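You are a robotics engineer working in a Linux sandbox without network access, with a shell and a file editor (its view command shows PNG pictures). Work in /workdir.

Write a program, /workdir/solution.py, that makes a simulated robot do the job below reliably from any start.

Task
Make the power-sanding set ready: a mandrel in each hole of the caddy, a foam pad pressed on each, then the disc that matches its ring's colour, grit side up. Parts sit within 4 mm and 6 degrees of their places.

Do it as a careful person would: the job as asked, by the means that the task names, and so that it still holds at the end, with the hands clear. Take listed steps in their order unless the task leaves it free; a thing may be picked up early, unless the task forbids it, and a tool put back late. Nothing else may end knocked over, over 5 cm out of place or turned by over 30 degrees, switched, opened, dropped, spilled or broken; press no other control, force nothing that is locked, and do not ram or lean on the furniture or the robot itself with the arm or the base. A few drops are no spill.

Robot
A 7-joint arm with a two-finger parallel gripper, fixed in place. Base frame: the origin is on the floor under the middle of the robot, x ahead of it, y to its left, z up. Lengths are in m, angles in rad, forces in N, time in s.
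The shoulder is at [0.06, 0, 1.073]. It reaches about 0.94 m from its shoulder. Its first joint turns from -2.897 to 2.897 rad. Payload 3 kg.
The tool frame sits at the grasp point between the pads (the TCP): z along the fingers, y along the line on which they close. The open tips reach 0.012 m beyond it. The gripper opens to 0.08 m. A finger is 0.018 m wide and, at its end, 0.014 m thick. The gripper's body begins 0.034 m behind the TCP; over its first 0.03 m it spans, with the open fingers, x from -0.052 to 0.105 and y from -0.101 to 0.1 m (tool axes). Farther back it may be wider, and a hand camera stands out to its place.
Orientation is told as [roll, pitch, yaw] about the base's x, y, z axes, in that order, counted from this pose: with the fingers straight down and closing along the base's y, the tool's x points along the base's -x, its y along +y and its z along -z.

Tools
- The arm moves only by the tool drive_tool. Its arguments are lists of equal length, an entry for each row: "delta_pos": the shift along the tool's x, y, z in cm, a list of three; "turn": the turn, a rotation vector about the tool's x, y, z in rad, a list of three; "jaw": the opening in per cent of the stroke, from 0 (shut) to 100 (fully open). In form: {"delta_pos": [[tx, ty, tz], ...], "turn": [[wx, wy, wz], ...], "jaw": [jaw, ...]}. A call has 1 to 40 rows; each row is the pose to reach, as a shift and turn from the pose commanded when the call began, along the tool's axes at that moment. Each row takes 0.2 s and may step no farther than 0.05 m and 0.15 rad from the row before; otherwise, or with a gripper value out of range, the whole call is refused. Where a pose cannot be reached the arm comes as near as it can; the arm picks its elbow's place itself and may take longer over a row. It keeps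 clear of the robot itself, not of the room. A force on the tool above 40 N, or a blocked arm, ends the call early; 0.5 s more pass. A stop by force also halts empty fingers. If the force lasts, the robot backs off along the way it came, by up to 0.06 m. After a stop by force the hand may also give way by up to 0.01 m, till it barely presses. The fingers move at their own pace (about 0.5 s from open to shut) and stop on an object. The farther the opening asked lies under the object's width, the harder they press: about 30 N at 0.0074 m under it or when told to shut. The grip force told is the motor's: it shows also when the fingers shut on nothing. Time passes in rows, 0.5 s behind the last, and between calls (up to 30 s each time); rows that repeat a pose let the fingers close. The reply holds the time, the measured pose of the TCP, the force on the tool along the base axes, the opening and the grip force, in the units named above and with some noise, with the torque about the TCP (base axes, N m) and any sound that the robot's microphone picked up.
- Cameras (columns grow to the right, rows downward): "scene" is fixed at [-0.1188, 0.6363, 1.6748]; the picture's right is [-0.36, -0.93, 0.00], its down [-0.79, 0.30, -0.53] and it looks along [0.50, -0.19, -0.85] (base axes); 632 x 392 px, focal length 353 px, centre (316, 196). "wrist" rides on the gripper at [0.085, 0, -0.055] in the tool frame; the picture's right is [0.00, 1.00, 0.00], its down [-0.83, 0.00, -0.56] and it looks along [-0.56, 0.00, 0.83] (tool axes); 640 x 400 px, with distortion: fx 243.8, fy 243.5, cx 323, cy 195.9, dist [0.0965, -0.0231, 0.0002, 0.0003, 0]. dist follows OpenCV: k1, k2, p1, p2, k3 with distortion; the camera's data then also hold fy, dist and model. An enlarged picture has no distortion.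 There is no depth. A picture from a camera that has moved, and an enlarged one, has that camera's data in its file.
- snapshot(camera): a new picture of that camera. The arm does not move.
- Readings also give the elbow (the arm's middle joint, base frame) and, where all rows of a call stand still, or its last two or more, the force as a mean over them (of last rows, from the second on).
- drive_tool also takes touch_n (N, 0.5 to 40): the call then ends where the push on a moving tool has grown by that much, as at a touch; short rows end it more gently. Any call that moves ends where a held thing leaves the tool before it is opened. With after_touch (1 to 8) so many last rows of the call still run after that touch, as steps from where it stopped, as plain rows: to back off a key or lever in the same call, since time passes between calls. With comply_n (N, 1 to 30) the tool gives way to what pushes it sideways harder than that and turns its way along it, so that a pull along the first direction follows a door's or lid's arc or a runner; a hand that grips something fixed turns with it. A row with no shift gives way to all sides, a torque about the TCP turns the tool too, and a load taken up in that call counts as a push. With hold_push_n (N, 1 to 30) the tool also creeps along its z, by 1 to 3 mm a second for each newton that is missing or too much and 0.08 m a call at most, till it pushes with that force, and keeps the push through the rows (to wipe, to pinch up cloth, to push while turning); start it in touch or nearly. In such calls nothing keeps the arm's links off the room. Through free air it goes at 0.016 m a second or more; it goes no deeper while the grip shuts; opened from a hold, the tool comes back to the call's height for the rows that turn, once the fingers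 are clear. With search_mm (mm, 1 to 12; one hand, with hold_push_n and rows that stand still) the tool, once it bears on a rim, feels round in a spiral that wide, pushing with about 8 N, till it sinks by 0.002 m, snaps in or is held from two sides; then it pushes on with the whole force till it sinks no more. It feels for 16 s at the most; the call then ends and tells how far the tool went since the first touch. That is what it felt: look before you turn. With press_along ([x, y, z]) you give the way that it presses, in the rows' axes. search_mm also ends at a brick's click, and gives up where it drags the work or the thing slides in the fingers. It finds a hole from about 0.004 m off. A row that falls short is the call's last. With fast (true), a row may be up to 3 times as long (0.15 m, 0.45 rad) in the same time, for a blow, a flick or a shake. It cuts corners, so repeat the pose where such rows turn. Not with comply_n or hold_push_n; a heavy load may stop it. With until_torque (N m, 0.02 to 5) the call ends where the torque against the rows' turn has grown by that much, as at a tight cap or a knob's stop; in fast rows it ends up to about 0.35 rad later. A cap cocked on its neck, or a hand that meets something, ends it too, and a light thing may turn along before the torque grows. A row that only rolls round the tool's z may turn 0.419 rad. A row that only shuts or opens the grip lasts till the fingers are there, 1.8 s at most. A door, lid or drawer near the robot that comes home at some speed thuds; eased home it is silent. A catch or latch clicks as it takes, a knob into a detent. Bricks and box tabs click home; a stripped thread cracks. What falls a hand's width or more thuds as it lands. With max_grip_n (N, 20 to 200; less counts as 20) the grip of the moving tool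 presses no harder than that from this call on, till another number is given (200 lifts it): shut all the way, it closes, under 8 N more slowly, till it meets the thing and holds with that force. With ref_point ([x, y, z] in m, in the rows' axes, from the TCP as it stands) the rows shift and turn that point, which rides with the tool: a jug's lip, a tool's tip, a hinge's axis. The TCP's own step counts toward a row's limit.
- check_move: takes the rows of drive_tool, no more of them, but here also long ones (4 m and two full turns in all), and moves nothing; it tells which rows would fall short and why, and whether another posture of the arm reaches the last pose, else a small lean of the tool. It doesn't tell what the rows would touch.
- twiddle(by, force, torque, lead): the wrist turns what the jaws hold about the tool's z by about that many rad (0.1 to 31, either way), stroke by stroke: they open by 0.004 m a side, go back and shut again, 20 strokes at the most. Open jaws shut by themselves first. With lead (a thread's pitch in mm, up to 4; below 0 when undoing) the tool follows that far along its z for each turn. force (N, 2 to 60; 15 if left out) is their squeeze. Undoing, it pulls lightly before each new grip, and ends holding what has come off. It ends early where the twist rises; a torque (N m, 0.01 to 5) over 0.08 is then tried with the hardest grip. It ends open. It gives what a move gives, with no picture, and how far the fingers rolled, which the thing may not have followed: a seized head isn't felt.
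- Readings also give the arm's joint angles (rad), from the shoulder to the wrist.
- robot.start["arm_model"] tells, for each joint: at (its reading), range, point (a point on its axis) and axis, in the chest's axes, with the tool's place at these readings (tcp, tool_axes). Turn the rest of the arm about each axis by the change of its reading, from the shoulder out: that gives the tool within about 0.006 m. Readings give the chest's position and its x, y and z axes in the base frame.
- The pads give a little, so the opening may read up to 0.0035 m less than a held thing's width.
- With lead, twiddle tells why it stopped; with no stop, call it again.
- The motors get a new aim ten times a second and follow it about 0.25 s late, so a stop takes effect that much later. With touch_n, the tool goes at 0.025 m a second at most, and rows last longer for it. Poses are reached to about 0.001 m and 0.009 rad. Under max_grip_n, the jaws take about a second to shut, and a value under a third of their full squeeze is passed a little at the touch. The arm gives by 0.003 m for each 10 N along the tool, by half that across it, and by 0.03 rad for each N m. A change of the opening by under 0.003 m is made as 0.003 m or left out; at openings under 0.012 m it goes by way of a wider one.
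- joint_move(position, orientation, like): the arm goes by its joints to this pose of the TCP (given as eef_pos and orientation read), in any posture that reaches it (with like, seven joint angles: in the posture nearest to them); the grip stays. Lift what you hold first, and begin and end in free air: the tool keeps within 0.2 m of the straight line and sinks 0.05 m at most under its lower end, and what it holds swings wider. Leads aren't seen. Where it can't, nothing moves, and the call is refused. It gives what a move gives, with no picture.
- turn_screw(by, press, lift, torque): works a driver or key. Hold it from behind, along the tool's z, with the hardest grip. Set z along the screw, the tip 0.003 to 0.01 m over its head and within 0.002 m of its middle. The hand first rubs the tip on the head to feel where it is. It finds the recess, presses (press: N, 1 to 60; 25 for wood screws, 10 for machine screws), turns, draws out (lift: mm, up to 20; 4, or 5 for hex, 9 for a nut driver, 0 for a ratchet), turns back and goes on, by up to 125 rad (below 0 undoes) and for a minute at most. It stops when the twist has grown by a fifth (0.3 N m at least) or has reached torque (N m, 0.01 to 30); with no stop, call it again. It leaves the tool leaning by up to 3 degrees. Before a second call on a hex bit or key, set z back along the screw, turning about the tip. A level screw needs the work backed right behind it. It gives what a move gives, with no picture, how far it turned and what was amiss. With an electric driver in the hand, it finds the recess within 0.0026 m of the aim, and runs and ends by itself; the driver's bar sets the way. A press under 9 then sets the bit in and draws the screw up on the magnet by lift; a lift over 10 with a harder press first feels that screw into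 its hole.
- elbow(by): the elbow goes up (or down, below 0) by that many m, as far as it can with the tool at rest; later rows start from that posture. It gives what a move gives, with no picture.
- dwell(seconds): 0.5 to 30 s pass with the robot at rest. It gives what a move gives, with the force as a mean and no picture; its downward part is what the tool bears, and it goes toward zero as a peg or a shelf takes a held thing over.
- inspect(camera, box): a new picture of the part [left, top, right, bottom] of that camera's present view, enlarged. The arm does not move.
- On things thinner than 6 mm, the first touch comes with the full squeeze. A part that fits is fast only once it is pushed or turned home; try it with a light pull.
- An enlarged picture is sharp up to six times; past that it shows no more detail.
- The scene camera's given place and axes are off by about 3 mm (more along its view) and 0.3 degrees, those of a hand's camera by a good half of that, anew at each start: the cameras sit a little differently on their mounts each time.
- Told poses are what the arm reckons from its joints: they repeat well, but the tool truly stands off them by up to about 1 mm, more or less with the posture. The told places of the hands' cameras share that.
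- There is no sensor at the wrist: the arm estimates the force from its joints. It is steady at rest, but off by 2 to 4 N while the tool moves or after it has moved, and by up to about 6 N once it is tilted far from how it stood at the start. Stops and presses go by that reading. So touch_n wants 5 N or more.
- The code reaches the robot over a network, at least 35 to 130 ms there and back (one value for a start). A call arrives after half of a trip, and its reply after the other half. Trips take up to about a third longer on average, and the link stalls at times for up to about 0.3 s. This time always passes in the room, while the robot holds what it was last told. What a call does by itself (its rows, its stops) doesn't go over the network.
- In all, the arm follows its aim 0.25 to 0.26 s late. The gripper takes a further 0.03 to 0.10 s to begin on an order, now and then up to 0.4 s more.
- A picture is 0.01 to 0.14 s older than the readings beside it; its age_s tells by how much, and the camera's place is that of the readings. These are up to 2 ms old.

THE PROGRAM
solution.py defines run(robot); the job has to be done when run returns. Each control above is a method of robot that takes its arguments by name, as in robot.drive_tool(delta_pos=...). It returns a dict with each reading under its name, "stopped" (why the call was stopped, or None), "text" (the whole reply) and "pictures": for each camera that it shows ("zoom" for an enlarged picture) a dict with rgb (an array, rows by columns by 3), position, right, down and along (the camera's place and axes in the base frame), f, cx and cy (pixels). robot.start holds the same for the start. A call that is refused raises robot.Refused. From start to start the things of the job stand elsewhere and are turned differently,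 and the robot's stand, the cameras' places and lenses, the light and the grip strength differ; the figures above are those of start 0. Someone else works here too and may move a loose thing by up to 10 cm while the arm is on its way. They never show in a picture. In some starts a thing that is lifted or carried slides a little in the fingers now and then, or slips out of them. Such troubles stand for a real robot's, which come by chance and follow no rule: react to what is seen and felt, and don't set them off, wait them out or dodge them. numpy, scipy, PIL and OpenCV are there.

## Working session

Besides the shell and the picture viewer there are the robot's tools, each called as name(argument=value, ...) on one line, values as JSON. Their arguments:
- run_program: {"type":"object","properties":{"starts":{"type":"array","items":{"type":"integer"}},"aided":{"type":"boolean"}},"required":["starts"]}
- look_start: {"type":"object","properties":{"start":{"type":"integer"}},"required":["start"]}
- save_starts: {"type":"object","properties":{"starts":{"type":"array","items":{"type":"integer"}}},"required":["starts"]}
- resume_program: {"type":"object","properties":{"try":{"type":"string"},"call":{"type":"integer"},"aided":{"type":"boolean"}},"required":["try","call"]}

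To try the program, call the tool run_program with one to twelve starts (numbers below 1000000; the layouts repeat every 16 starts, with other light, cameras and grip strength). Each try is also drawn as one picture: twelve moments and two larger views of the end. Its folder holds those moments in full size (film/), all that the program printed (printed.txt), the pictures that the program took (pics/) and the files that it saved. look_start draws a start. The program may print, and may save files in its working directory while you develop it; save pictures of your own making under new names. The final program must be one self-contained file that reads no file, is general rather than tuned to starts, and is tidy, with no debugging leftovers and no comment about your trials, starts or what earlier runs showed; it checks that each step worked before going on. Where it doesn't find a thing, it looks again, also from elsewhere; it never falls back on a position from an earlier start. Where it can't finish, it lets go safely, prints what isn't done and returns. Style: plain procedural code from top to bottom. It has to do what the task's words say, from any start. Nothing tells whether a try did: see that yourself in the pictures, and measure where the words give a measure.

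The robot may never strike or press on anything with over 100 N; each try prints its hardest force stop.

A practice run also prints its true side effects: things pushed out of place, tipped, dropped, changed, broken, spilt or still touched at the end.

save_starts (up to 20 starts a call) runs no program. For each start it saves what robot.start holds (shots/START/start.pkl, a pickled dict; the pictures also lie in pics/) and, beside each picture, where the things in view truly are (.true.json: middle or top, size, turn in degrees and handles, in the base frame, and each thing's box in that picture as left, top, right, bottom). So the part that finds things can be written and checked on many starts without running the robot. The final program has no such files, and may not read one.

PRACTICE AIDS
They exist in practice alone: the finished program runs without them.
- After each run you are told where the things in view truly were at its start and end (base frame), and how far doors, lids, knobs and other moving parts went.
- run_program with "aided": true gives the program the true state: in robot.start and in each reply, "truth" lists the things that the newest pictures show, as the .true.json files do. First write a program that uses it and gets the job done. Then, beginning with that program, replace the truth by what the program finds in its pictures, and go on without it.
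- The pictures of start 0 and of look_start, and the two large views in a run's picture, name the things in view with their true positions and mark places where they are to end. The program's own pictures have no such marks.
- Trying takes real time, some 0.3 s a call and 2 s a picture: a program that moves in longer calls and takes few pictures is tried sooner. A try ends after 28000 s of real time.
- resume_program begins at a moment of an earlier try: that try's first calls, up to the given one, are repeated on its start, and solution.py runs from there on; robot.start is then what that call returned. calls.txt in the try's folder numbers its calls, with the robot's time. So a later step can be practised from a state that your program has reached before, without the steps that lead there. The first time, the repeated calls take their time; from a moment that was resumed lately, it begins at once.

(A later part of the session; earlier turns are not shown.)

```bash
cd /workdir && cat build.sh && wc -l src/*.py && cat src/a_head.py src/b_see.py
```

```text
#!/bin/sh
# ./build.sh dev -> with logging appendix;  ./build.sh -> final program
cd /workdir
if [ "$1" = dev ]; then cat src/[a-y]_*.py src/z_dev.py $2 > solution.py; else cat src/[a-y]_*.py > solution.py; fi
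python3 -m py_compile solution.py && rm -rf __pycache__ && wc -l solution.py
   59 src/a_head.py
  296 src/b_see.py
  179 src/c_find.py
  251 src/d_move.py
  512 src/e_job.py
  101 src/z_dev.py
 1398 total
"""Makes the power-sanding set ready: six mandrels, then six foam pads, then six discs.

Every part is found in the pictures, measured by fitting its rims to the edges in a close look,
measured again in the hand, and checked once more where it was put.
"""
from types import SimpleNamespace as Record

import cv2
import numpy as np
from scipy.optimize import linear_sum_assignment
from scipy.spatial.transform import Rotation

UP = np.array([0.0, 0.0, 1.0])

# The parts, in the order in which they go on: the radius and the depth under the top face of each circular edge.
PROFILE = {
    "mandrel": [(0.025, 0.0), (0.025, 0.0012), (0.025, 0.009), (0.008, 0.015), (0.007, 0.023), (0.003, 0.023), (0.003, 0.047)],
    "pad": [(0.025, 0.0), (0.025, 0.011), (0.025, 0.012)],
    "disc": [(0.026, 0.0), (0.026, 0.0038), (0.026, 0.005)],
}
KINDS = list(PROFILE)
THICKNESS = {"mandrel": 0.009, "pad": 0.012, "disc": 0.005}
RISE = {"mandrel": 0.023, "pad": 0.012, "disc": 0.005}
SHANK = 0.024
HUES = {"red": 3, "yellow": 46, "green": 135, "blue": 215, "purple": 275}
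COLOURS = [*HUES, "white"]
KIND_OF = {"black": "mandrel", "orange": "pad", **{colour: "disc" for colour in COLOURS}}
REST_HEIGHT = {"mandrel": 0.047, "pad": 0.012, "disc": 0.02}

# The caddy, about the middle of its six holes, and the things around it.
HOLES = np.array([[x, y, 0.0] for y in (0.046, -0.046) for x in (-0.08, 0.0, 0.08)])
RING_RADIUS = 0.034
CADDY_HALF = (0.125, 0.103)
CADDY_HEIGHT = 0.036
TRAY_HEIGHT = 0.009
RACK_HEIGHT = 0.033
CARD_WIDTH, CARD_HEIGHT, CARD_LEAN = 0.42, 0.275, 0.14
WOOD_HUE, MAT_HUE = 34, 130
CELL = 0.003

# Overviews: the direction from the caddy's, the distance from the shoulder and the hand's lean.
STATIONS = [((0.0, 0.6, -0.3), (0.55, 0.6, -0.22), (0.5, 0.54, -0.55), (-0.5, 0.54, -0.55), (-0.55, 0.6, -0.22)),
            ((0.0, 0.54, -0.55), (0.35, 0.7, -0.1), (0.85, 0.58, -0.4), (-0.35, 0.7, -0.1), (-0.85, 0.58, -0.4))]

# The robot.
SHOULDER = np.array([0.06, 0.0, 1.073])
DOWN = np.diag([-1.0, 1.0, -1.0])
REACH = (0.28, 0.716)
WRIST_MIDDLE, WRIST_RANGE = 0.87, 2.5
STROKE = 0.08
FINGER_END, FINGER_HALF = 0.012, 0.009

# How the parts are handled: jaw openings, leans of the hand, and the push that makes a part fast.
OPEN, RELEASE = 0.068, 0.058
GRIP = {"mandrel": 0.024, "pad": 0.034, "disc": 0.044}
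LEANS = np.radians([0, -10, 10, -18, 18, -26, 26, -33, 33, -39, 39, -45, 45, -52])
PRESS = 15


# ---------------------------------------------------------------- geometry

def unit(v):
    return v / np.linalg.norm(v, axis=-1, keepdims=True)


def turn(rotvec):
    return Rotation.from_rotvec(rotvec).as_matrix()


def heading(angle):
    return np.array([np.cos(angle), np.sin(angle), 0.0])


def azimuth(point):
    """The direction in which a point lies from the shoulder."""
    return np.arctan2(point[1] - SHOULDER[1], point[0] - SHOULDER[0])


def angle_between(a, b):
    return float(np.arccos(np.clip(a @ b, -1, 1)))


def swing(axis):
    """The rotation vector of the shortest turn that takes the vertical to this axis."""
    side = np.cross(UP, axis)
    size = np.linalg.norm(side)
    return angle_between(UP, axis) * (side / size if size > 1e-9 else heading(0))


def spokes(axis, count):
    """Unit vectors evenly around an axis."""
    angles = (np.arange(count) + 0.5) * 2 * np.pi / count
    return np.stack([np.cos(angles), np.sin(angles), 0 * angles], 1) @ turn(swing(axis)).T


AROUND = spokes(UP, 72)


def box_corners(low, high):
    return np.array([[x, y, z] for x in (low[0], high[0]) for y in (low[1], high[1]) for z in (low[2], high[2])])


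def part_at(kind, middle, axis):
    """A part, given by the middle of its wide end and by its axis, which points out of its top face."""
    return Record(kind=kind, top=middle + THICKNESS[kind] / 2 * axis, axis=axis)


def middle_of(part):
    return part.top - THICKNESS[part.kind] / 2 * part.axis


def part_points(part):
    """Points on the edges of a part."""
    return np.vstack([part.top - depth * part.axis + radius * spokes(part.axis, 16) for radius, depth in PROFILE[part.kind]])


# ---------------------------------------------------------------- pictures

def camera_axes(picture):
    return np.array([picture["right"], picture["down"], picture["along"]], float)


def make_view(picture, gain=1.0, mount=np.zeros(6)):
    """A picture with its colours balanced and its camera's place corrected."""
    axes = camera_axes(picture)
    rgb = cv2.GaussianBlur(picture["rgb"].astype(np.float32), (0, 0), 0.9) * np.float32(gain) / 255
    mix = np.float32([[1 / 3, 1 / 3, 1 / 3], [1.3, -1.3, 0], [0.6, 0.6, -1.2]])
    return Record(eye=np.array(picture["position"]) + mount[:3] @ axes, axes=turn(mount[3:]) @ axes,
                  focal=np.array([picture["f"], picture.get("fy", picture["f"])]),
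                  centre=np.array([picture["cx"], picture["cy"]]) - 0.5,
                  dist=picture.get("dist", np.zeros(5)), rgb=rgb, tones=rgb @ mix.T,
                  clear=np.ones(rgb.shape[:2], np.uint8))


def project(view, points):
    """Pixel positions of points; those behind the camera land far outside the picture."""
    local = (points - view.eye) @ view.axes.T
    flat = local[..., :2] / np.maximum(local[..., 2:], 0.005)
    r2 = np.minimum((flat ** 2).sum(-1, keepdims=True), 3.0)
    k1, k2, _, _, k3 = view.dist
    return view.centre + view.focal * flat * (1 + r2 * (k1 + r2 * (k2 + r2 * k3)))


def sample(image, pixels):
    """The image's values at a 2-d array of pixel positions, zero outside it."""
    return cv2.remap(image, np.float32(pixels), None, cv2.INTER_LINEAR)


def is_clear(view, pixels):
    height, width = view.clear.shape
    inside = ((pixels > 2) & (pixels < [width - 3, height - 3])).all(-1)
    return inside & (sample(view.clear, pixels.reshape(-1, *pixels.shape[-2:])).reshape(inside.shape) > 0)


def hide(view, points):
    """Marks the outline of these points as showing nothing of interest."""
    pixels = np.clip(project(view, points), -5000, 5000)
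    cv2.fillConvexPoly(view.clear, cv2.convexHull(np.int32(pixels.round())), 0)


def level_grid(centre, half, step):
    """A square of points on the level plane through centre, indexed by [y, x]."""
    span = np.arange(-half, half + step / 2, step)
    x, y = np.meshgrid(span, span)
    return np.stack([x, y, 0 * x], -1) + centre


def from_above(view, grid):
    """The picture laid on a level grid: its colours and where it shows anything."""
    pixels = project(view, grid)
    return sample(view.rgb, pixels), is_clear(view, pixels)


def at_height(view, point, height):
    """Where the line of sight to a point meets a level plane."""
    return view.eye + (point - view.eye) * (height - view.eye[2]) / (point[2] - view.eye[2])


def disk(radius):
    return cv2.getStructuringElement(cv2.MORPH_ELLIPSE, (2 * int(radius) + 1,) * 2)


def tidy(mask, operation, radius):
    return cv2.morphologyEx(np.uint8(mask), operation, disk(radius)) > 0


def hue_gap(hue, other):
    return np.abs((hue - other + 180) % 360 - 180)


def median_colour(view, points):
    """Hue, saturation and value that the picture shows at these points."""
    pixels = project(view, points)[None]
    rgb = np.median(sample(view.rgb, pixels)[0], axis=0)
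    return cv2.cvtColor(np.float32([[rgb]]), cv2.COLOR_RGB2HSV)[0, 0]


# ---------------------------------------------------------------- fitting models to edges

def nearest_edges(view, pixels, normals, reach):
    """For each pixel, the distance along its normal to the best edge within reach, and its contrast."""
    steps = np.arange(-int(reach) - 3, int(reach) + 4)
    across = normals[:, ::-1] * [1, -1]
    lines = pixels[:, None] + steps[None, :, None] * normals[:, None]
    profile = sum(sample(view.tones, lines + side * across[:, None]) for side in (-1.5, 0, 1.5)) / 3
    slope = np.linalg.norm(profile[:, 2:] - profile[:, :-2], axis=2)
    before, here, after = slope[:, :-2], slope[:, 1:-1], slope[:, 2:]
    contrast = here / (profile[:, 2:-2, 0] + 0.08) * ((here >= before) & (here > after))
    contrast *= is_clear(view, lines[:, 2:-2])
    steps = steps[2:-2]
    best = np.argmax(contrast / (contrast + 0.2) * np.exp(-0.7 * (steps / reach) ** 2), axis=1)
    rows = np.arange(len(best))
    bend = np.minimum(before - 2 * here + after, -1e-9)[rows, best]
    return steps[best] + np.clip(0.5 * (before - after)[rows, best] / bend, -1, 1), contrast[rows, best]


def fit_edges(views, model, start, spread, reaches):
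    """Moves a model's parameters until its edges lie on those of the pictures.

    model(parameters, view) gives points on its edges, their directions and their weights (0 if hidden).
    spread is how far each parameter is expected from start; reaches are the search widths in metres.
    Returns the parameters and the share of the edges that was found.
    """
    values, spread = np.array(start, float), np.array(spread, float)
    share = 0.0
    for reach in reaches:
        slopes, gaps, trust, scales, found, total = [], [], [], [], 0.0, 0.0
        for view in views:
            points, directions, weights = model(values, view)
            pixels = project(view, points)
            use = (weights > 0) & is_clear(view, pixels[None])[0]
            if use.sum() < 8:
                continue
            pixels = pixels[use]
            normals = unit(project(view, (points + 1e-4 * directions)[use]) - pixels)[:, ::-1] * [1, -1]
            size = view.focal[0] / max(np.median((points[use] - view.eye) @ view.axes[2]), 0.02)
            width = max(reach * size, 2.0)
            gap, contrast = nearest_edges(view, pixels, normals, width)
            shifted = [project(view, model(values + step, view)[0][use]) for step in np.diag(spread * 1e-3)]
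            slopes.append(np.stack([((s - pixels) * normals).sum(1) * 1e3 for s in shifted], 1))
            sure = np.clip((contrast - 0.02) / 0.04, 0, 1)
            gaps.append(gap)
            trust.append(weights[use] * sure)
            scales.append(np.full(len(gap), 0.2 + width / 5))
            found += (weights[use] * sure * np.clip(2 - np.abs(gap) / max(0.8, 0.0002 * size), 0, 1)).sum()
            total += weights[use].sum()
        if not slopes:
            return values, 0.0
        slopes, gaps, trust, scales = map(np.concatenate, (slopes, gaps, trust, scales))
        share = found / max(total, 30)
        step = np.zeros(len(values))
        for looseness in (3, 1.5, 1, 1):
            weights = trust / (1 + ((gaps - slopes @ step) / (scales * looseness)) ** 2) ** 2 / (2 * scales) ** 2
            step = np.linalg.solve(slopes.T @ (weights[:, None] * slopes) + np.eye(len(values)),
                                   slopes.T @ (weights * gaps) - (values - start) / spread)
        values = values + step * spread
    return values, share


def part_edges(kind, eye):
    """An upright part's circular edges about its middle, as seen from eye: its outline counts most."""
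    profile = np.array([(0.0, 0.0), *PROFILE[kind], (0.0, PROFILE[kind][-1][1])]) - [0, THICKNESS[kind] / 2]
    radius, depth = profile[1:-1].T[..., None]
    points = radius[..., None] * AROUND - depth[..., None] * UP
    sight = eye - points
    outward, upward = (sight * AROUND).sum(2), sight[..., 2]
    out, down = np.diff(profile, axis=0).T[..., None]
    facing = np.int32(down[:-1] * outward + out[:-1] * upward > 0) + (down[1:] * outward + out[1:] * upward > 0)
    weights = np.choose(facing, [0.0, 1.0, 0.3]) * radius / radius[0]
    crossing = points + sight * ((depth - THICKNESS[kind] / 2) / np.maximum(upward, 1e-6))[..., None]
    weights[(radius < radius[0]) & (np.linalg.norm(crossing[..., :2], axis=2) < radius[0] + 0.001)] = 0
    return points.reshape(-1, 3), np.tile(np.cross(UP, AROUND), (len(points), 1)), weights.ravel()


def fit_part(views, part, reach=0.006, spread=(0.01, 0.01, 0.01, 0.1, 0.1), across=heading(0), width=None):
    """Fits a part's pose to the pictures.

    spread is how far it may be shifted along, and tilted about, its own axes, of which y lies along across.
    width is what a soft part is squeezed to, roughly along across.
    """
    ahead = unit(np.cross(across, part.axis) + 1e-6)
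    frame = np.column_stack([ahead, np.cross(part.axis, ahead), part.axis])

    def pose(values):
        return middle_of(part) + frame @ values[:3], frame @ turn([*values[3:5], 0])

    def model(values, view):
        middle, shape = pose(values)
        if width:
            line = heading(np.pi / 2 + values[6])
            shape = shape @ (np.eye(3) + np.outer(line, line) * (values[5] / PROFILE[part.kind][0][0] / 2 - 1))
        points, directions, weights = part_edges(part.kind, np.linalg.solve(shape, view.eye - middle))
        return middle + points @ shape.T, directions @ shape.T, weights

    start, spread = ([0] * 5 + [width, 0], [*spread, 0.0001, 0.1]) if width else ([0] * 5, spread)
    values, share = fit_edges(views, model, start, spread, [*np.geomspace(reach, 0.0005, 6), 0.0004, 0.0004])
    middle, axes = pose(values)
    return Record(**vars(part_at(part.kind, middle, axes[:, 2])), share=share)


def hole_places(pose):
    """The holes of a caddy whose pose is x, y, z and yaw."""
    return HOLES @ turn(pose[3] * UP).T + pose[:3]


def ring_edges(middles):
    points = np.vstack([middle + RING_RADIUS * AROUND for middle in middles])
    return points, np.tile(np.cross(UP, AROUND), (len(middles), 1)), np.ones(len(points))


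def fit_caddy(views, pose, reach=0.012, height_spread=0.02):
    return fit_edges(views, lambda values, view: ring_edges(hole_places(values)), pose,
                     [0.02, 0.02, height_spread, 0.1], np.geomspace(reach, 0.0006, 8))


def fit_mount(views, pose):
    """Finds the caddy's pose together with how the hand's camera sits on its mount."""
    def model(values, view):
        points, directions, weights = ring_edges(hole_places(values))
        local = ((points - view.eye) @ view.axes.T - values[4:7]) @ turn(values[7:]).T
        return view.eye + local @ view.axes, directions, weights

    values, share = fit_edges(views, model, [*pose, *np.zeros(6)], [0.02] * 3 + [0.1] + [0.002] * 3 + [0.003] * 3,
                              np.geomspace(0.008, 0.0005, 9))
    return values[:4], values[4:], share


def search_caddy(view, centre, half, heights):
    """Looks for the pattern of six rings on level planes. Returns the best pose and its share of edges."""
    step = 0.003
    offsets = level_grid(np.zeros(3), RING_RADIUS + 3 * step, step)
    ring = np.exp(-0.5 * ((np.linalg.norm(offsets, axis=2) - RING_RADIUS) / (0.7 * step)) ** 2)
    double = 2 * np.arctan2(offsets[..., 1], offsets[..., 0])
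    yaws = np.radians(np.arange(0, 180, 2))
    patterns = np.array([hole_places(np.array([0, 0, 0, yaw])) for yaw in yaws])
    guesses = []
    for height in heights:
        grid = level_grid(np.array([*centre[:2], height]), half, step)
        tones = sample(view.tones, project(view, grid))
        gx, gy = cv2.Sobel(tones, -1, 1, 0) / 8, cv2.Sobel(tones, -1, 0, 1) / 8
        power = (gx ** 2 + gy ** 2).sum(2) + (0.04 * (tones[..., 0] + 0.1)) ** 2
        response = (cv2.filter2D((gx ** 2 - gy ** 2).sum(2) / power, -1, ring * np.cos(double))
                    + cv2.filter2D(2 * (gx * gy).sum(2) / power, -1, ring * np.sin(double))) / np.float32(ring.sum())
        near = cv2.dilate(response, disk(1))
        peaks = np.flatnonzero(response == cv2.dilate(response, disk(8)))
        peaks = grid.reshape(-1, 3)[peaks[np.argsort(-response.flat[peaks])[:8]]]
        middles = (peaks[:, None, None] - patterns[None]).reshape(-1, 3)
        turns = np.broadcast_to(np.arange(len(yaws))[None, :, None], (len(peaks), len(yaws), 6)).ravel()
        scores = sample(near, (middles[:, None] + patterns[turns] - grid[0, 0])[..., :2] / step).mean(1)
        best = np.argmax(scores)
        guesses.append((scores[best], [*middles[best], yaws[turns[best]]]))
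    fits = [fit_caddy([view], pose, 0.008) for _, pose in sorted(guesses, reverse=True)[:3]]
    return max(fits, key=lambda fit: fit[1])
```

```bash
cd /workdir && cat src/c_find.py
```

```text
# ---------------------------------------------------------------- finding things

def block(centre, yaw=0.0, half=(0.0, 0.0), radius=0.0, slope=0.0):
    """Something that stands on the table: a rounded rectangle about centre, which lies in its top."""
    return Record(centre=np.array(centre), yaw=yaw, half=np.array(half), radius=radius, slope=slope)


def block_around(cells, grid):
    """The smallest rectangular block that holds these cells of a grid."""
    centre, size, angle = cv2.minAreaRect(np.float32(grid[cells][:, :2]))
    return block([*centre, grid[0, 0, 2]], np.radians(angle), np.array(size) / 2)


def gaps_to(thing, points):
    """How far each point stays clear of a block."""
    local = (points - thing.centre) @ turn(thing.yaw * UP)
    x, y = np.abs(local[..., 0]) - thing.half[0], np.abs(local[..., 1]) - thing.half[1]
    beside = np.hypot(np.maximum(x, 0), np.maximum(y, 0)) + np.minimum(np.maximum(x, y), 0) - thing.radius
    return np.maximum(beside, (local[..., 2] - thing.slope * local[..., 1]) / np.hypot(1, thing.slope))


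def blobs(mask, least):
    """The connected pieces of a mask that have at least so many cells."""
    count, labels, stats, _ = cv2.connectedComponentsWithStats(np.uint8(mask))
    return [labels == label for label in range(1, count) if stats[label, cv2.CC_STAT_AREA] >= least]


def colour_masks(job, view, grid):
    """Sorts the cells of a level grid by the colour that the view shows there, judged against the table's."""
    rgb, seen = from_above(view, grid)
    hue, saturation, value = cv2.split(cv2.cvtColor(rgb, cv2.COLOR_RGB2HSV))
    around = level_grid(np.array([*view.eye[:2], job.table]), 0.5, 0.01)
    rgb, usable = from_above(view, around)
    hsv = cv2.cvtColor(rgb, cv2.COLOR_RGB2HSV)[usable & (gaps_to(caddy_block(job), around) > 0.02)]
    wooden = hsv[(hue_gap(hsv[:, 0], WOOD_HUE) < 12) & (hsv[:, 1] > 0.2) & (hsv[:, 1] < 0.5) & (hsv[:, 2] > 0.2)]
    wood = np.median(wooden, axis=0) if len(wooden) > 20 else (WOOD_HUE, 0.4, 0.5)
    light = value / wood[2]
    masks = {name: (hue_gap(hue, middle) < 18) & (saturation > 0.3) & (light > 0.5) for name, middle in HUES.items()}
    masks["yellow"] &= (hue > wood[0] + 7) & (saturation > 0.5)
    masks["white"] = (saturation < 0.14) & (light > 1.15)
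    masks["pale"] = (saturation < 0.16) & (light > 0.9)
    masks["black"] = (saturation < 0.18) & (light < 0.42)
    masks["dim"] = (saturation < 0.1) & (light < 0.6)
    masks["orange"] = (hue_gap(hue, wood[0]) < 7) & (saturation > wood[1] + 0.1) & (light > 0.6)
    masks["wood"] = (hue_gap(hue, wood[0]) < 12) & (saturation > 0.2) & (light > 0.8)
    masks["mat"] = (hue_gap(hue, MAT_HUE) < 70) & (saturation > 0.03) & (saturation < 0.3) & (np.abs(light - 0.65) < 0.3)
    return {name: mask & seen for name, mask in masks.items()}


def caddy_block(job):
    return block(job.caddy[:3], job.caddy[3], CADDY_HALF)


def read_rings(views, pose):
    """The colours of the caddy's rings, and the white balance that the white one gives."""
    circles = hole_places(pose)[:, None] + 0.6 * RING_RADIUS * spokes(UP, 24)
    rgb = np.median([sample(view.rgb, project(view, circles)) for view in views], axis=(0, 2))
    white = rgb[np.argmax(rgb.min(1))]
    gain = white.mean() / white
    hue, saturation, _ = cv2.cvtColor(np.float32([rgb * gain]), cv2.COLOR_RGB2HSV)[0].T
    costs = [hue_gap(hue, middle) + 90 * (saturation < 0.15) for middle in HUES.values()] + [200 * saturation]
    _, order = linear_sum_assignment(np.transpose(costs))
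    return [COLOURS[index] for index in order], gain


def vote(job, views, height, colour, rivals):
    """A level grid round the caddy, and the cells that more views show in this colour than in a rival one."""
    grid = level_grid(np.array([*job.caddy[:2], job.table + height]), 0.7, CELL)
    masks = [colour_masks(job, view, grid) for view in views]
    return grid, sum(np.int32(mask[colour]) - sum(mask[rival] for rival in rivals) for mask in masks) > 0


def find_card(job, views):
    """The instruction card, found by its lower edge, as a sloping block; None if it doesn't show."""
    grid, paper = vote(job, views, 0.0, "pale", ["wood"])
    paper = np.float32(tidy(paper, cv2.MORPH_CLOSE, 2))
    offsets = level_grid(np.zeros(3), 80 * CELL, CELL)
    ahead = azimuth(job.caddy)
    best = (0.5, None, None)
    for yaw in ahead + np.radians(np.arange(-75, 75, 1.5)):
        along, back = np.abs(offsets @ heading(yaw - np.pi / 2)), offsets @ heading(yaw)
        inside = (along < CARD_WIDTH / 2) & (back >= 0) & (back < 0.01)
        outside = (along < CARD_WIDTH / 2 + 0.02) & (np.abs(back) < 0.01) & ~inside
        scores = cv2.filter2D(paper, -1, inside / inside.sum() - 1.5 * outside / outside.sum())
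        if scores.max() > best[0]:
            best = (scores.max(), yaw, grid.reshape(-1, 3)[np.argmax(scores)])
    _, yaw, foot = best
    if foot is None:
        return None
    middle = foot + (CARD_LEAN * heading(yaw) + CARD_HEIGHT * UP) / 2
    return block(middle, yaw - np.pi / 2, [CARD_WIDTH / 2 + 0.005, CARD_LEAN / 2], 0.0, CARD_HEIGHT / CARD_LEAN)


def card_corners(card):
    corners = box_corners([*-card.half, 0], [*card.half, 0])
    corners[:, 2] = card.slope * corners[:, 1]
    return corners @ turn(card.yaw * UP).T + card.centre


def find_trays(job, views):
    """Blocks for the trays and for the wooden racks in them."""
    grid, mat = vote(job, views, TRAY_HEIGHT, "mat", ["wood"])
    mat = tidy(tidy(mat, cv2.MORPH_OPEN, 2), cv2.MORPH_CLOSE, 0.035 / CELL)
    trays = [block_around(cells, grid) for cells in blobs(mat, 0.015 / CELL ** 2)]
    trays = [tray for tray in trays if tray.half.max() < 0.22]
    grid, wood = vote(job, views, RACK_HEIGHT, "wood", ["mat"])
    racks = []
    for tray in trays:
        inside = gaps_to(tray, grid - UP) < -0.008
        bars = [block_around(cells, grid) for cells in blobs(tidy(wood & inside, cv2.MORPH_OPEN, 3), 0.0012 / CELL ** 2)]
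        racks += [bar for bar in bars if bar.half.min() < 0.021 and bar.half.max() > 1.5 * bar.half.min()]
        tray.half += 0.005
    return trays + racks


def find_table(job, views):
    """The outline of the table's top, as far as the views show it."""
    grid, wood = vote(job, views, 0.0, "wood", ["black"])
    wood = tidy(tidy(wood, cv2.MORPH_OPEN, 3), cv2.MORPH_CLOSE, 0.03 / CELL)
    return cv2.convexHull(np.float32(grid[max(blobs(wood, 1), key=np.sum)][:, :2]))


def inside_table(job, point):
    """How far a point lies within the table's outline."""
    return cv2.pointPolygonTest(job.outline, (float(point[0]), float(point[1])), True)


def face_colour(view, part):
    """The colour of the face that a part turns to the camera."""
    hue, saturation, value = median_colour(view, middle_of(part) + 0.016 * spokes(part.axis, 24))
    if saturation < 0.24 or value < 0.15:
        return "black" if value < 0.42 else "white"
    return min([*HUES.items(), ("orange", WOOD_HUE)], key=lambda colour: hue_gap(hue, colour[1]))[0]


def other_postures(kind):
    """The ways in which a loose part may rest: its axis and the height of its middle over the table."""
    tilts = [(68, 12, 0.028), (35, 6, 0.04)] if kind == "mandrel" else [(20, 5, 0.014), (50, 6, 0.025)]
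    return [(UP, REST_HEIGHT[kind])] + [(turn(np.radians(tilt) * side) @ UP, height)
                                        for tilt, count, height in tilts for side in spokes(UP, count)]


def measure_part(job, views, part):
    """Fits a part from where it is believed to be, and in its other postures if that fits badly."""
    best = fit_part(views, part)
    if best.share < 0.85:
        for axis, height in other_postures(part.kind):
            fit = fit_part(views, part_at(part.kind, at_height(views[0], middle_of(part), job.table + height), axis))
            if fit.share > best.share + 0.04:
                best = fit
    return best


def spot_parts(job, view, centre, half):
    """The parts that a view shows within a square about centre."""
    step = 0.002
    grid = level_grid(np.array([*centre[:2], job.table + 0.025]), half, step)
    masks = colour_masks(job, view, grid)
    parts = []
    for colour, kind in [*KIND_OF.items(), ("dim", "mandrel")]:
        mask = tidy(masks[colour], cv2.MORPH_CLOSE, 1)
        depth = cv2.GaussianBlur(cv2.distanceTransform(np.uint8(mask), cv2.DIST_L2, 5) * step, (0, 0), 1.5)
        peaks = (depth == cv2.dilate(depth, disk(10))) & (depth > (0.008 if kind == "mandrel" else 0.011)) & (depth < 0.04)
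        for point in grid[peaks]:
            hole = job.rings.index(colour) if kind == "disc" else None
            if (inside_table(job, point) < -0.03
                    or any(np.linalg.norm(at_height(view, middle_of(other), point[2]) - point) < 0.025 for other in parts)
                    or (kind == "disc" and len(job.stacks[hole]) < 2
                        and np.linalg.norm(at_height(view, point, job.caddy[2]) - hole_places(job.caddy)[hole]) < RING_RADIUS)):
                continue
            part = measure_part(job, [view], part_at(kind, at_height(view, point, job.table + REST_HEIGHT[kind]), UP))
            part.colour = face_colour(view, part)
            if (part.share > 0.6 and KIND_OF[part.colour] == kind
                    and inside_table(job, middle_of(part)) > 0 and -0.01 < middle_of(part)[2] - job.table < 0.11
                    and all(np.linalg.norm(middle_of(part) - middle_of(other)) > 0.02 for other in parts)):
                parts.append(part)
    return parts
```

```bash
cd /workdir && cat src/d_move.py
```

```text
# ---------------------------------------------------------------- the hand and the room it needs

def hand_boxes(opening):
    """Boxes round the hand in the tool's frame, each with the spacing of its sample points: fingers first."""
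    boxes = []
    for side in (-1, 1):
        inner = side * opening / 2
        boxes += [([-FINGER_HALF, inner, -0.008], [FINGER_HALF, inner + side * 0.014, FINGER_END], 0.007),
                  ([-0.012, inner, -0.034], [0.012, inner + side * 0.028, -0.008], 0.01)]
    return boxes + [([-0.054, -0.105, -0.11], [0.035, 0.105, -0.032], 0.02),
                    ([0.035, -0.028, -0.11], [0.11, 0.028, -0.031], 0.02),
                    ([-0.075, -0.1, -0.26], [0.075, 0.1, -0.11], 0.05)]


def hand_points(opening):
    points = []
    for low, high, spacing in hand_boxes(opening):
        lines = [np.linspace(a, b, int(np.ceil(abs(b - a) / spacing)) + 1) for a, b in zip(low, high)]
        cloud = np.stack(np.meshgrid(*lines), -1).reshape(-1, 3)
        points.append(cloud[(np.isclose(cloud, low) | np.isclose(cloud, high)).any(1)])
    return np.vstack(points)


def part_block(part):
    points = part_points(part)
    centre = (points.min(0) + points.max(0)) / 2
    return block([*centre[:2], points[:, 2].max()], radius=np.linalg.norm((points - centre)[:, :2], axis=1).max())


def obstacles(job, spare=()):
    """All that stands on the table, as blocks, but for the parts to spare."""
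    parts = job.loose + [part for stack in job.stacks for part in stack]
    blocks = [block([0, 0, job.table], half=[2, 2]), *job.trays]
    if job.caddy is not None:
        blocks.append(caddy_block(job))
    blocks += [part_block(part) for part in parts if not any(part is other for other in spare)]
    if job.card:
        blocks.append(block(job.card.centre + 0.015 * UP, job.card.yaw, job.card.half, 0.005, job.card.slope))
    return blocks


def clearances(blocks, points, positions, axes):
    """The gap between points on the hand and each block, for each pose of the hand: [block, pose]."""
    cloud = np.einsum("pij,nj->pni", axes, points) + positions[:, None]
    near = [thing for thing in blocks if gaps_to(thing, positions).min() < 0.3]
    return np.array([gaps_to(thing, cloud).min(1) for thing in near] + [np.ones(len(positions))])


def stretch_of(position, axes):
    """How far the wrist is from the shoulder with the tool at this pose."""
    wrist = position - 0.207 * axes[:, 2] - SHOULDER
    return np.hypot(wrist @ axes[:, 2], np.linalg.norm(np.cross(wrist, axes[:, 2])) - 0.088)


def coordinates(position, axes):
    """A pose as its position, its tilt and its yaw, which is counted within the wrist's range."""
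    tilt = swing(-axes[:, 2])
    level = turn(-tilt) @ axes @ DOWN
    middle = azimuth(position) + WRIST_MIDDLE
    yaw = middle + (np.arctan2(level[1, 0], level[0, 0]) - middle + np.pi) % (2 * np.pi) - np.pi
    return np.array([*position, *tilt, yaw])


def pose_at(values):
    return values[:3], turn(values[3:6]) @ turn(values[6] * UP) @ DOWN


def rotation_between(axes, other):
    return Rotation.from_matrix(axes.T @ other).as_rotvec()


def leaning(point, lean):
    """A grip: an upright thing with its top at this point of the tool's frame, the hand leaning against it."""
    return Record(top=np.array(point, float), axis=np.array([-np.sin(lean), 0.0, -np.cos(lean)]))


def best_pose(job, grip, top, axis, opening, blocks, prefer=None):
    """The hand's best pose that brings a grip onto top and axis, of all turns about that axis; None if none is."""
    upright = turn(-swing(DOWN @ grip.axis)) @ DOWN
    prefer = coordinates(job.position, job.axes)[6] - azimuth(job.position) if prefer is None else prefer
    options = []
    for spin in np.radians(np.arange(0, 360, 7.5)):
        axes = turn(swing(axis)) @ turn(spin * UP) @ upright
        position = top - axes @ grip.top
        yaw = coordinates(position, axes)[6] - azimuth(position)
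        stretch = stretch_of(position, axes)
        failed = any(np.linalg.norm(position - other.position) < 0.03
                     and np.linalg.norm(rotation_between(axes, other.axes)) < 0.3 for other in job.out_of_reach)
        if REACH[0] < stretch < REACH[1] and abs(yaw - WRIST_MIDDLE) < WRIST_RANGE and axes[2, 2] < -0.4 and not failed:
            cost = (np.exp((stretch - REACH[1]) / 0.005) + 0.08 * abs(yaw - prefer)
                    + 0.02 * (yaw - WRIST_MIDDLE) ** 2 + 8 * axes[2, 1] ** 2)
            options.append(Record(position=position, axes=axes, cost=cost))
    if not options:
        return None
    gaps = clearances(blocks, hand_points(opening), np.array([option.position for option in options]),
                      np.array([option.axes for option in options]))
    for option, crowding, gap in zip(options, 2 * np.exp(-np.maximum(gaps, -0.03) / 0.003).sum(0), gaps.min(0)):
        option.cost, option.gap = option.cost + crowding, gap
    best = min(options, key=lambda option: option.cost)
    return best if best.gap > -0.003 else None


# ---------------------------------------------------------------- moving

def note(job, reply):
    job.reading = reply
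    job.position = np.array(reply["eef_pos"], float)
    job.axes = Rotation.from_euler("xyz", reply["orientation"]).as_matrix() @ DOWN


def rows_to(job, poses):
    return dict(delta_pos=[(100 * (position - job.position) @ job.axes).tolist() for position, _ in poses],
                turn=[rotation_between(job.axes, axes).tolist() for _, axes in poses],
                jaw=[100 * job.jaw / STROKE] * len(poses))


def drive(job, poses, **options):
    """Runs the tool through these poses. Returns whether it went all the way."""
    for first in range(0, len(poses), 20):
        batch = poses[first:first + 20]
        note(job, job.robot.drive_tool(**rows_to(job, batch), **options))
        if job.reading["stopped"] or np.linalg.norm(job.position - batch[-1][0]) > 0.015:
            return False
    return True


def path_through(stations, step):
    """Poses that lead through stations, which are given as coordinates."""
    poses = []
    for start, end in zip(stations, stations[1:]):
        change = np.abs(end - start)
        count = int(np.ceil(max(np.linalg.norm(change[:3]) / step, (np.linalg.norm(change[3:6]) + change[6]) / 0.115)))
        poses += [pose_at(values) for values in np.linspace(start, end, count + 1)[1:]]
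    return poses + [pose_at(stations[-1])]


def move(job, position, axes=None, step=0.04, **options):
    """Goes straight to a pose."""
    goal = coordinates(position, job.axes if axes is None else axes)
    return drive(job, path_through([coordinates(job.position, job.axes), goal], step), **options)


def stay(job, rows=3, **options):
    """Keeps the pose that is commanded, for the jaws to move or for a steady reading of the force."""
    drive(job, [(job.position, job.axes)] * rows, **options)
    return np.array(job.reading.get("mean force", job.reading["force"]))


def set_jaw(job, opening):
    job.jaw = opening
    stay(job, 4)


def travel(job, position, axes):
    """Goes to a pose by the lowest way that is clear of everything. Returns whether the hand got there."""
    points = np.vstack([hand_points(job.jaw), part_points(job.held)]) if job.held else hand_points(job.jaw)
    blocks = obstacles(job) + [block([0, 0, job.table + 0.07], half=[2, 2])]
    ends = [coordinates(job.position, job.axes), coordinates(position, axes)]
    best = None
    for height, radius in [(height, radius) for height in (0.1, 0.12, 0.15, 0.19, 0.25, 0.33) for radius in (1, 0.7, 0.55)]:
        raised = [np.array([*end[:2], max(end[2], job.table + min(height, 0.15)), *end[3:]]) for end in ends]
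        drawn_in = [np.array([*end[:2], max(end[2], job.table + height), *end[3:]]) for end in ends]
        for end in drawn_in:
            end[:2] += (SHOULDER[:2] - end[:2]) * max(0, 1 - radius / np.linalg.norm(end[:2] - SHOULDER[:2]))
        stations = [raised[0], *drawn_in, raised[1]]
        way = path_through(stations, 0.025)
        gaps = clearances(blocks, points, np.array([pose[0] for pose in way]), np.array([pose[1] for pose in way]))
        margin = min(gaps.min() - 0.012, REACH[1] + 0.002 - max(stretch_of(*pose) for pose in way)) - 0.005 * height
        if best is None or margin > best[0]:
            best = margin, stations
        if margin > 0:
            break
    return drive(job, path_through([ends[0], *best[1], ends[1]], 0.04))


def rise(job, direction, radius=0.56, lean=-0.22):
    """Brings the hand high over the table, above everything on it."""
    position = np.array([*(SHOULDER + radius * heading(direction))[:2], job.table + 0.39])
    travel(job, position, turn(direction * UP) @ DOWN @ turn([0, -lean, 0]))


def mend_posture(job):
    """If the arm has wound itself round its first joint, unwinds it high over the table."""
    direction = azimuth(job.position)
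    if abs(job.reading["joint angles"][0] - direction) > 1.2:
        rise(job, direction)
        try:
            note(job, job.robot.joint_move(position=job.reading["eef_pos"], orientation=job.reading["orientation"],
                                           like=[direction, 0.2, 0.0, 1.6, 0.0, 1.5, 0.0]))
        except job.robot.Refused:
            pass


def can_reach(job, position, axes):
    return "would fall short" not in job.robot.check_move(**rows_to(job, [(position, axes)]))


# ---------------------------------------------------------------- looking

def hand_camera(job):
    """The hand's camera as it stands now, without a picture."""
    return Record(**{**vars(job.camera), "eye": job.position + job.axes @ job.camera.eye, "axes": job.camera.axes @ job.axes.T})


def look(job, point=None, size=0.048):
    """A picture from the hand's camera, enlarged round a point if one is given, with the fingers masked."""
    if point is None:
        reply = job.robot.snapshot(camera="wrist")
    else:
        camera = hand_camera(job)
        limit = np.array(camera.clear.shape[::-1])
        pixels = project(camera, point + size * spokes(unit(camera.eye - point), 12))
        low = np.clip(pixels.min(0), 0, limit - 60)
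        reply = job.robot.inspect(camera="wrist", box=np.int32([*low, *np.clip(pixels.max(0), low + 60, limit)]).tolist())
    picture = reply["pictures"]["wrist" if point is None else "zoom"]
    job.axes = Rotation.from_matrix(camera_axes(picture).T @ job.camera.axes).as_matrix()
    job.position = picture["position"] - job.axes @ job.camera.eye
    view = make_view(picture, job.gain, job.mount)
    for low, high, _ in hand_boxes(job.reading["gripper_width"])[:4]:
        hide(view, box_corners(low, high) @ job.axes.T + job.position)
    if job.card and point is None:
        hide(view, card_corners(job.card))
    return view


def without(view, parts):
    """A view with these parts masked."""
    view = Record(**{**vars(view), "clear": view.clear.copy()})
    for part in parts:
        hide(view, part_points(part))
    return view


def in_hand(job):
    """The held part, in the base frame, as a list: empty if there is none."""
    held = job.held
    return [Record(kind=held.kind, top=job.position + job.axes @ held.top, axis=job.axes @ held.axis)] if held else []


def look_from(job, point, distance, lean=0.0, prefer=None):
    """Brings the hand's camera over a point, with the point well clear of the fingers in its picture."""
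    ray = np.array([-np.sin(0.42), 0.0, np.cos(0.42)])
    for more in (0.0, 0.05, 0.1, 0.16):
        for change in (0.0, -0.3, 0.3, -0.6):
            grip = leaning(job.camera.eye + (distance + more) * ray, lean + change)
            pose = best_pose(job, grip, point, UP, job.jaw, obstacles(job), prefer)
            if pose and pose.gap > 0.015:
                return travel(job, pose.position, pose.axes)
    return False
```

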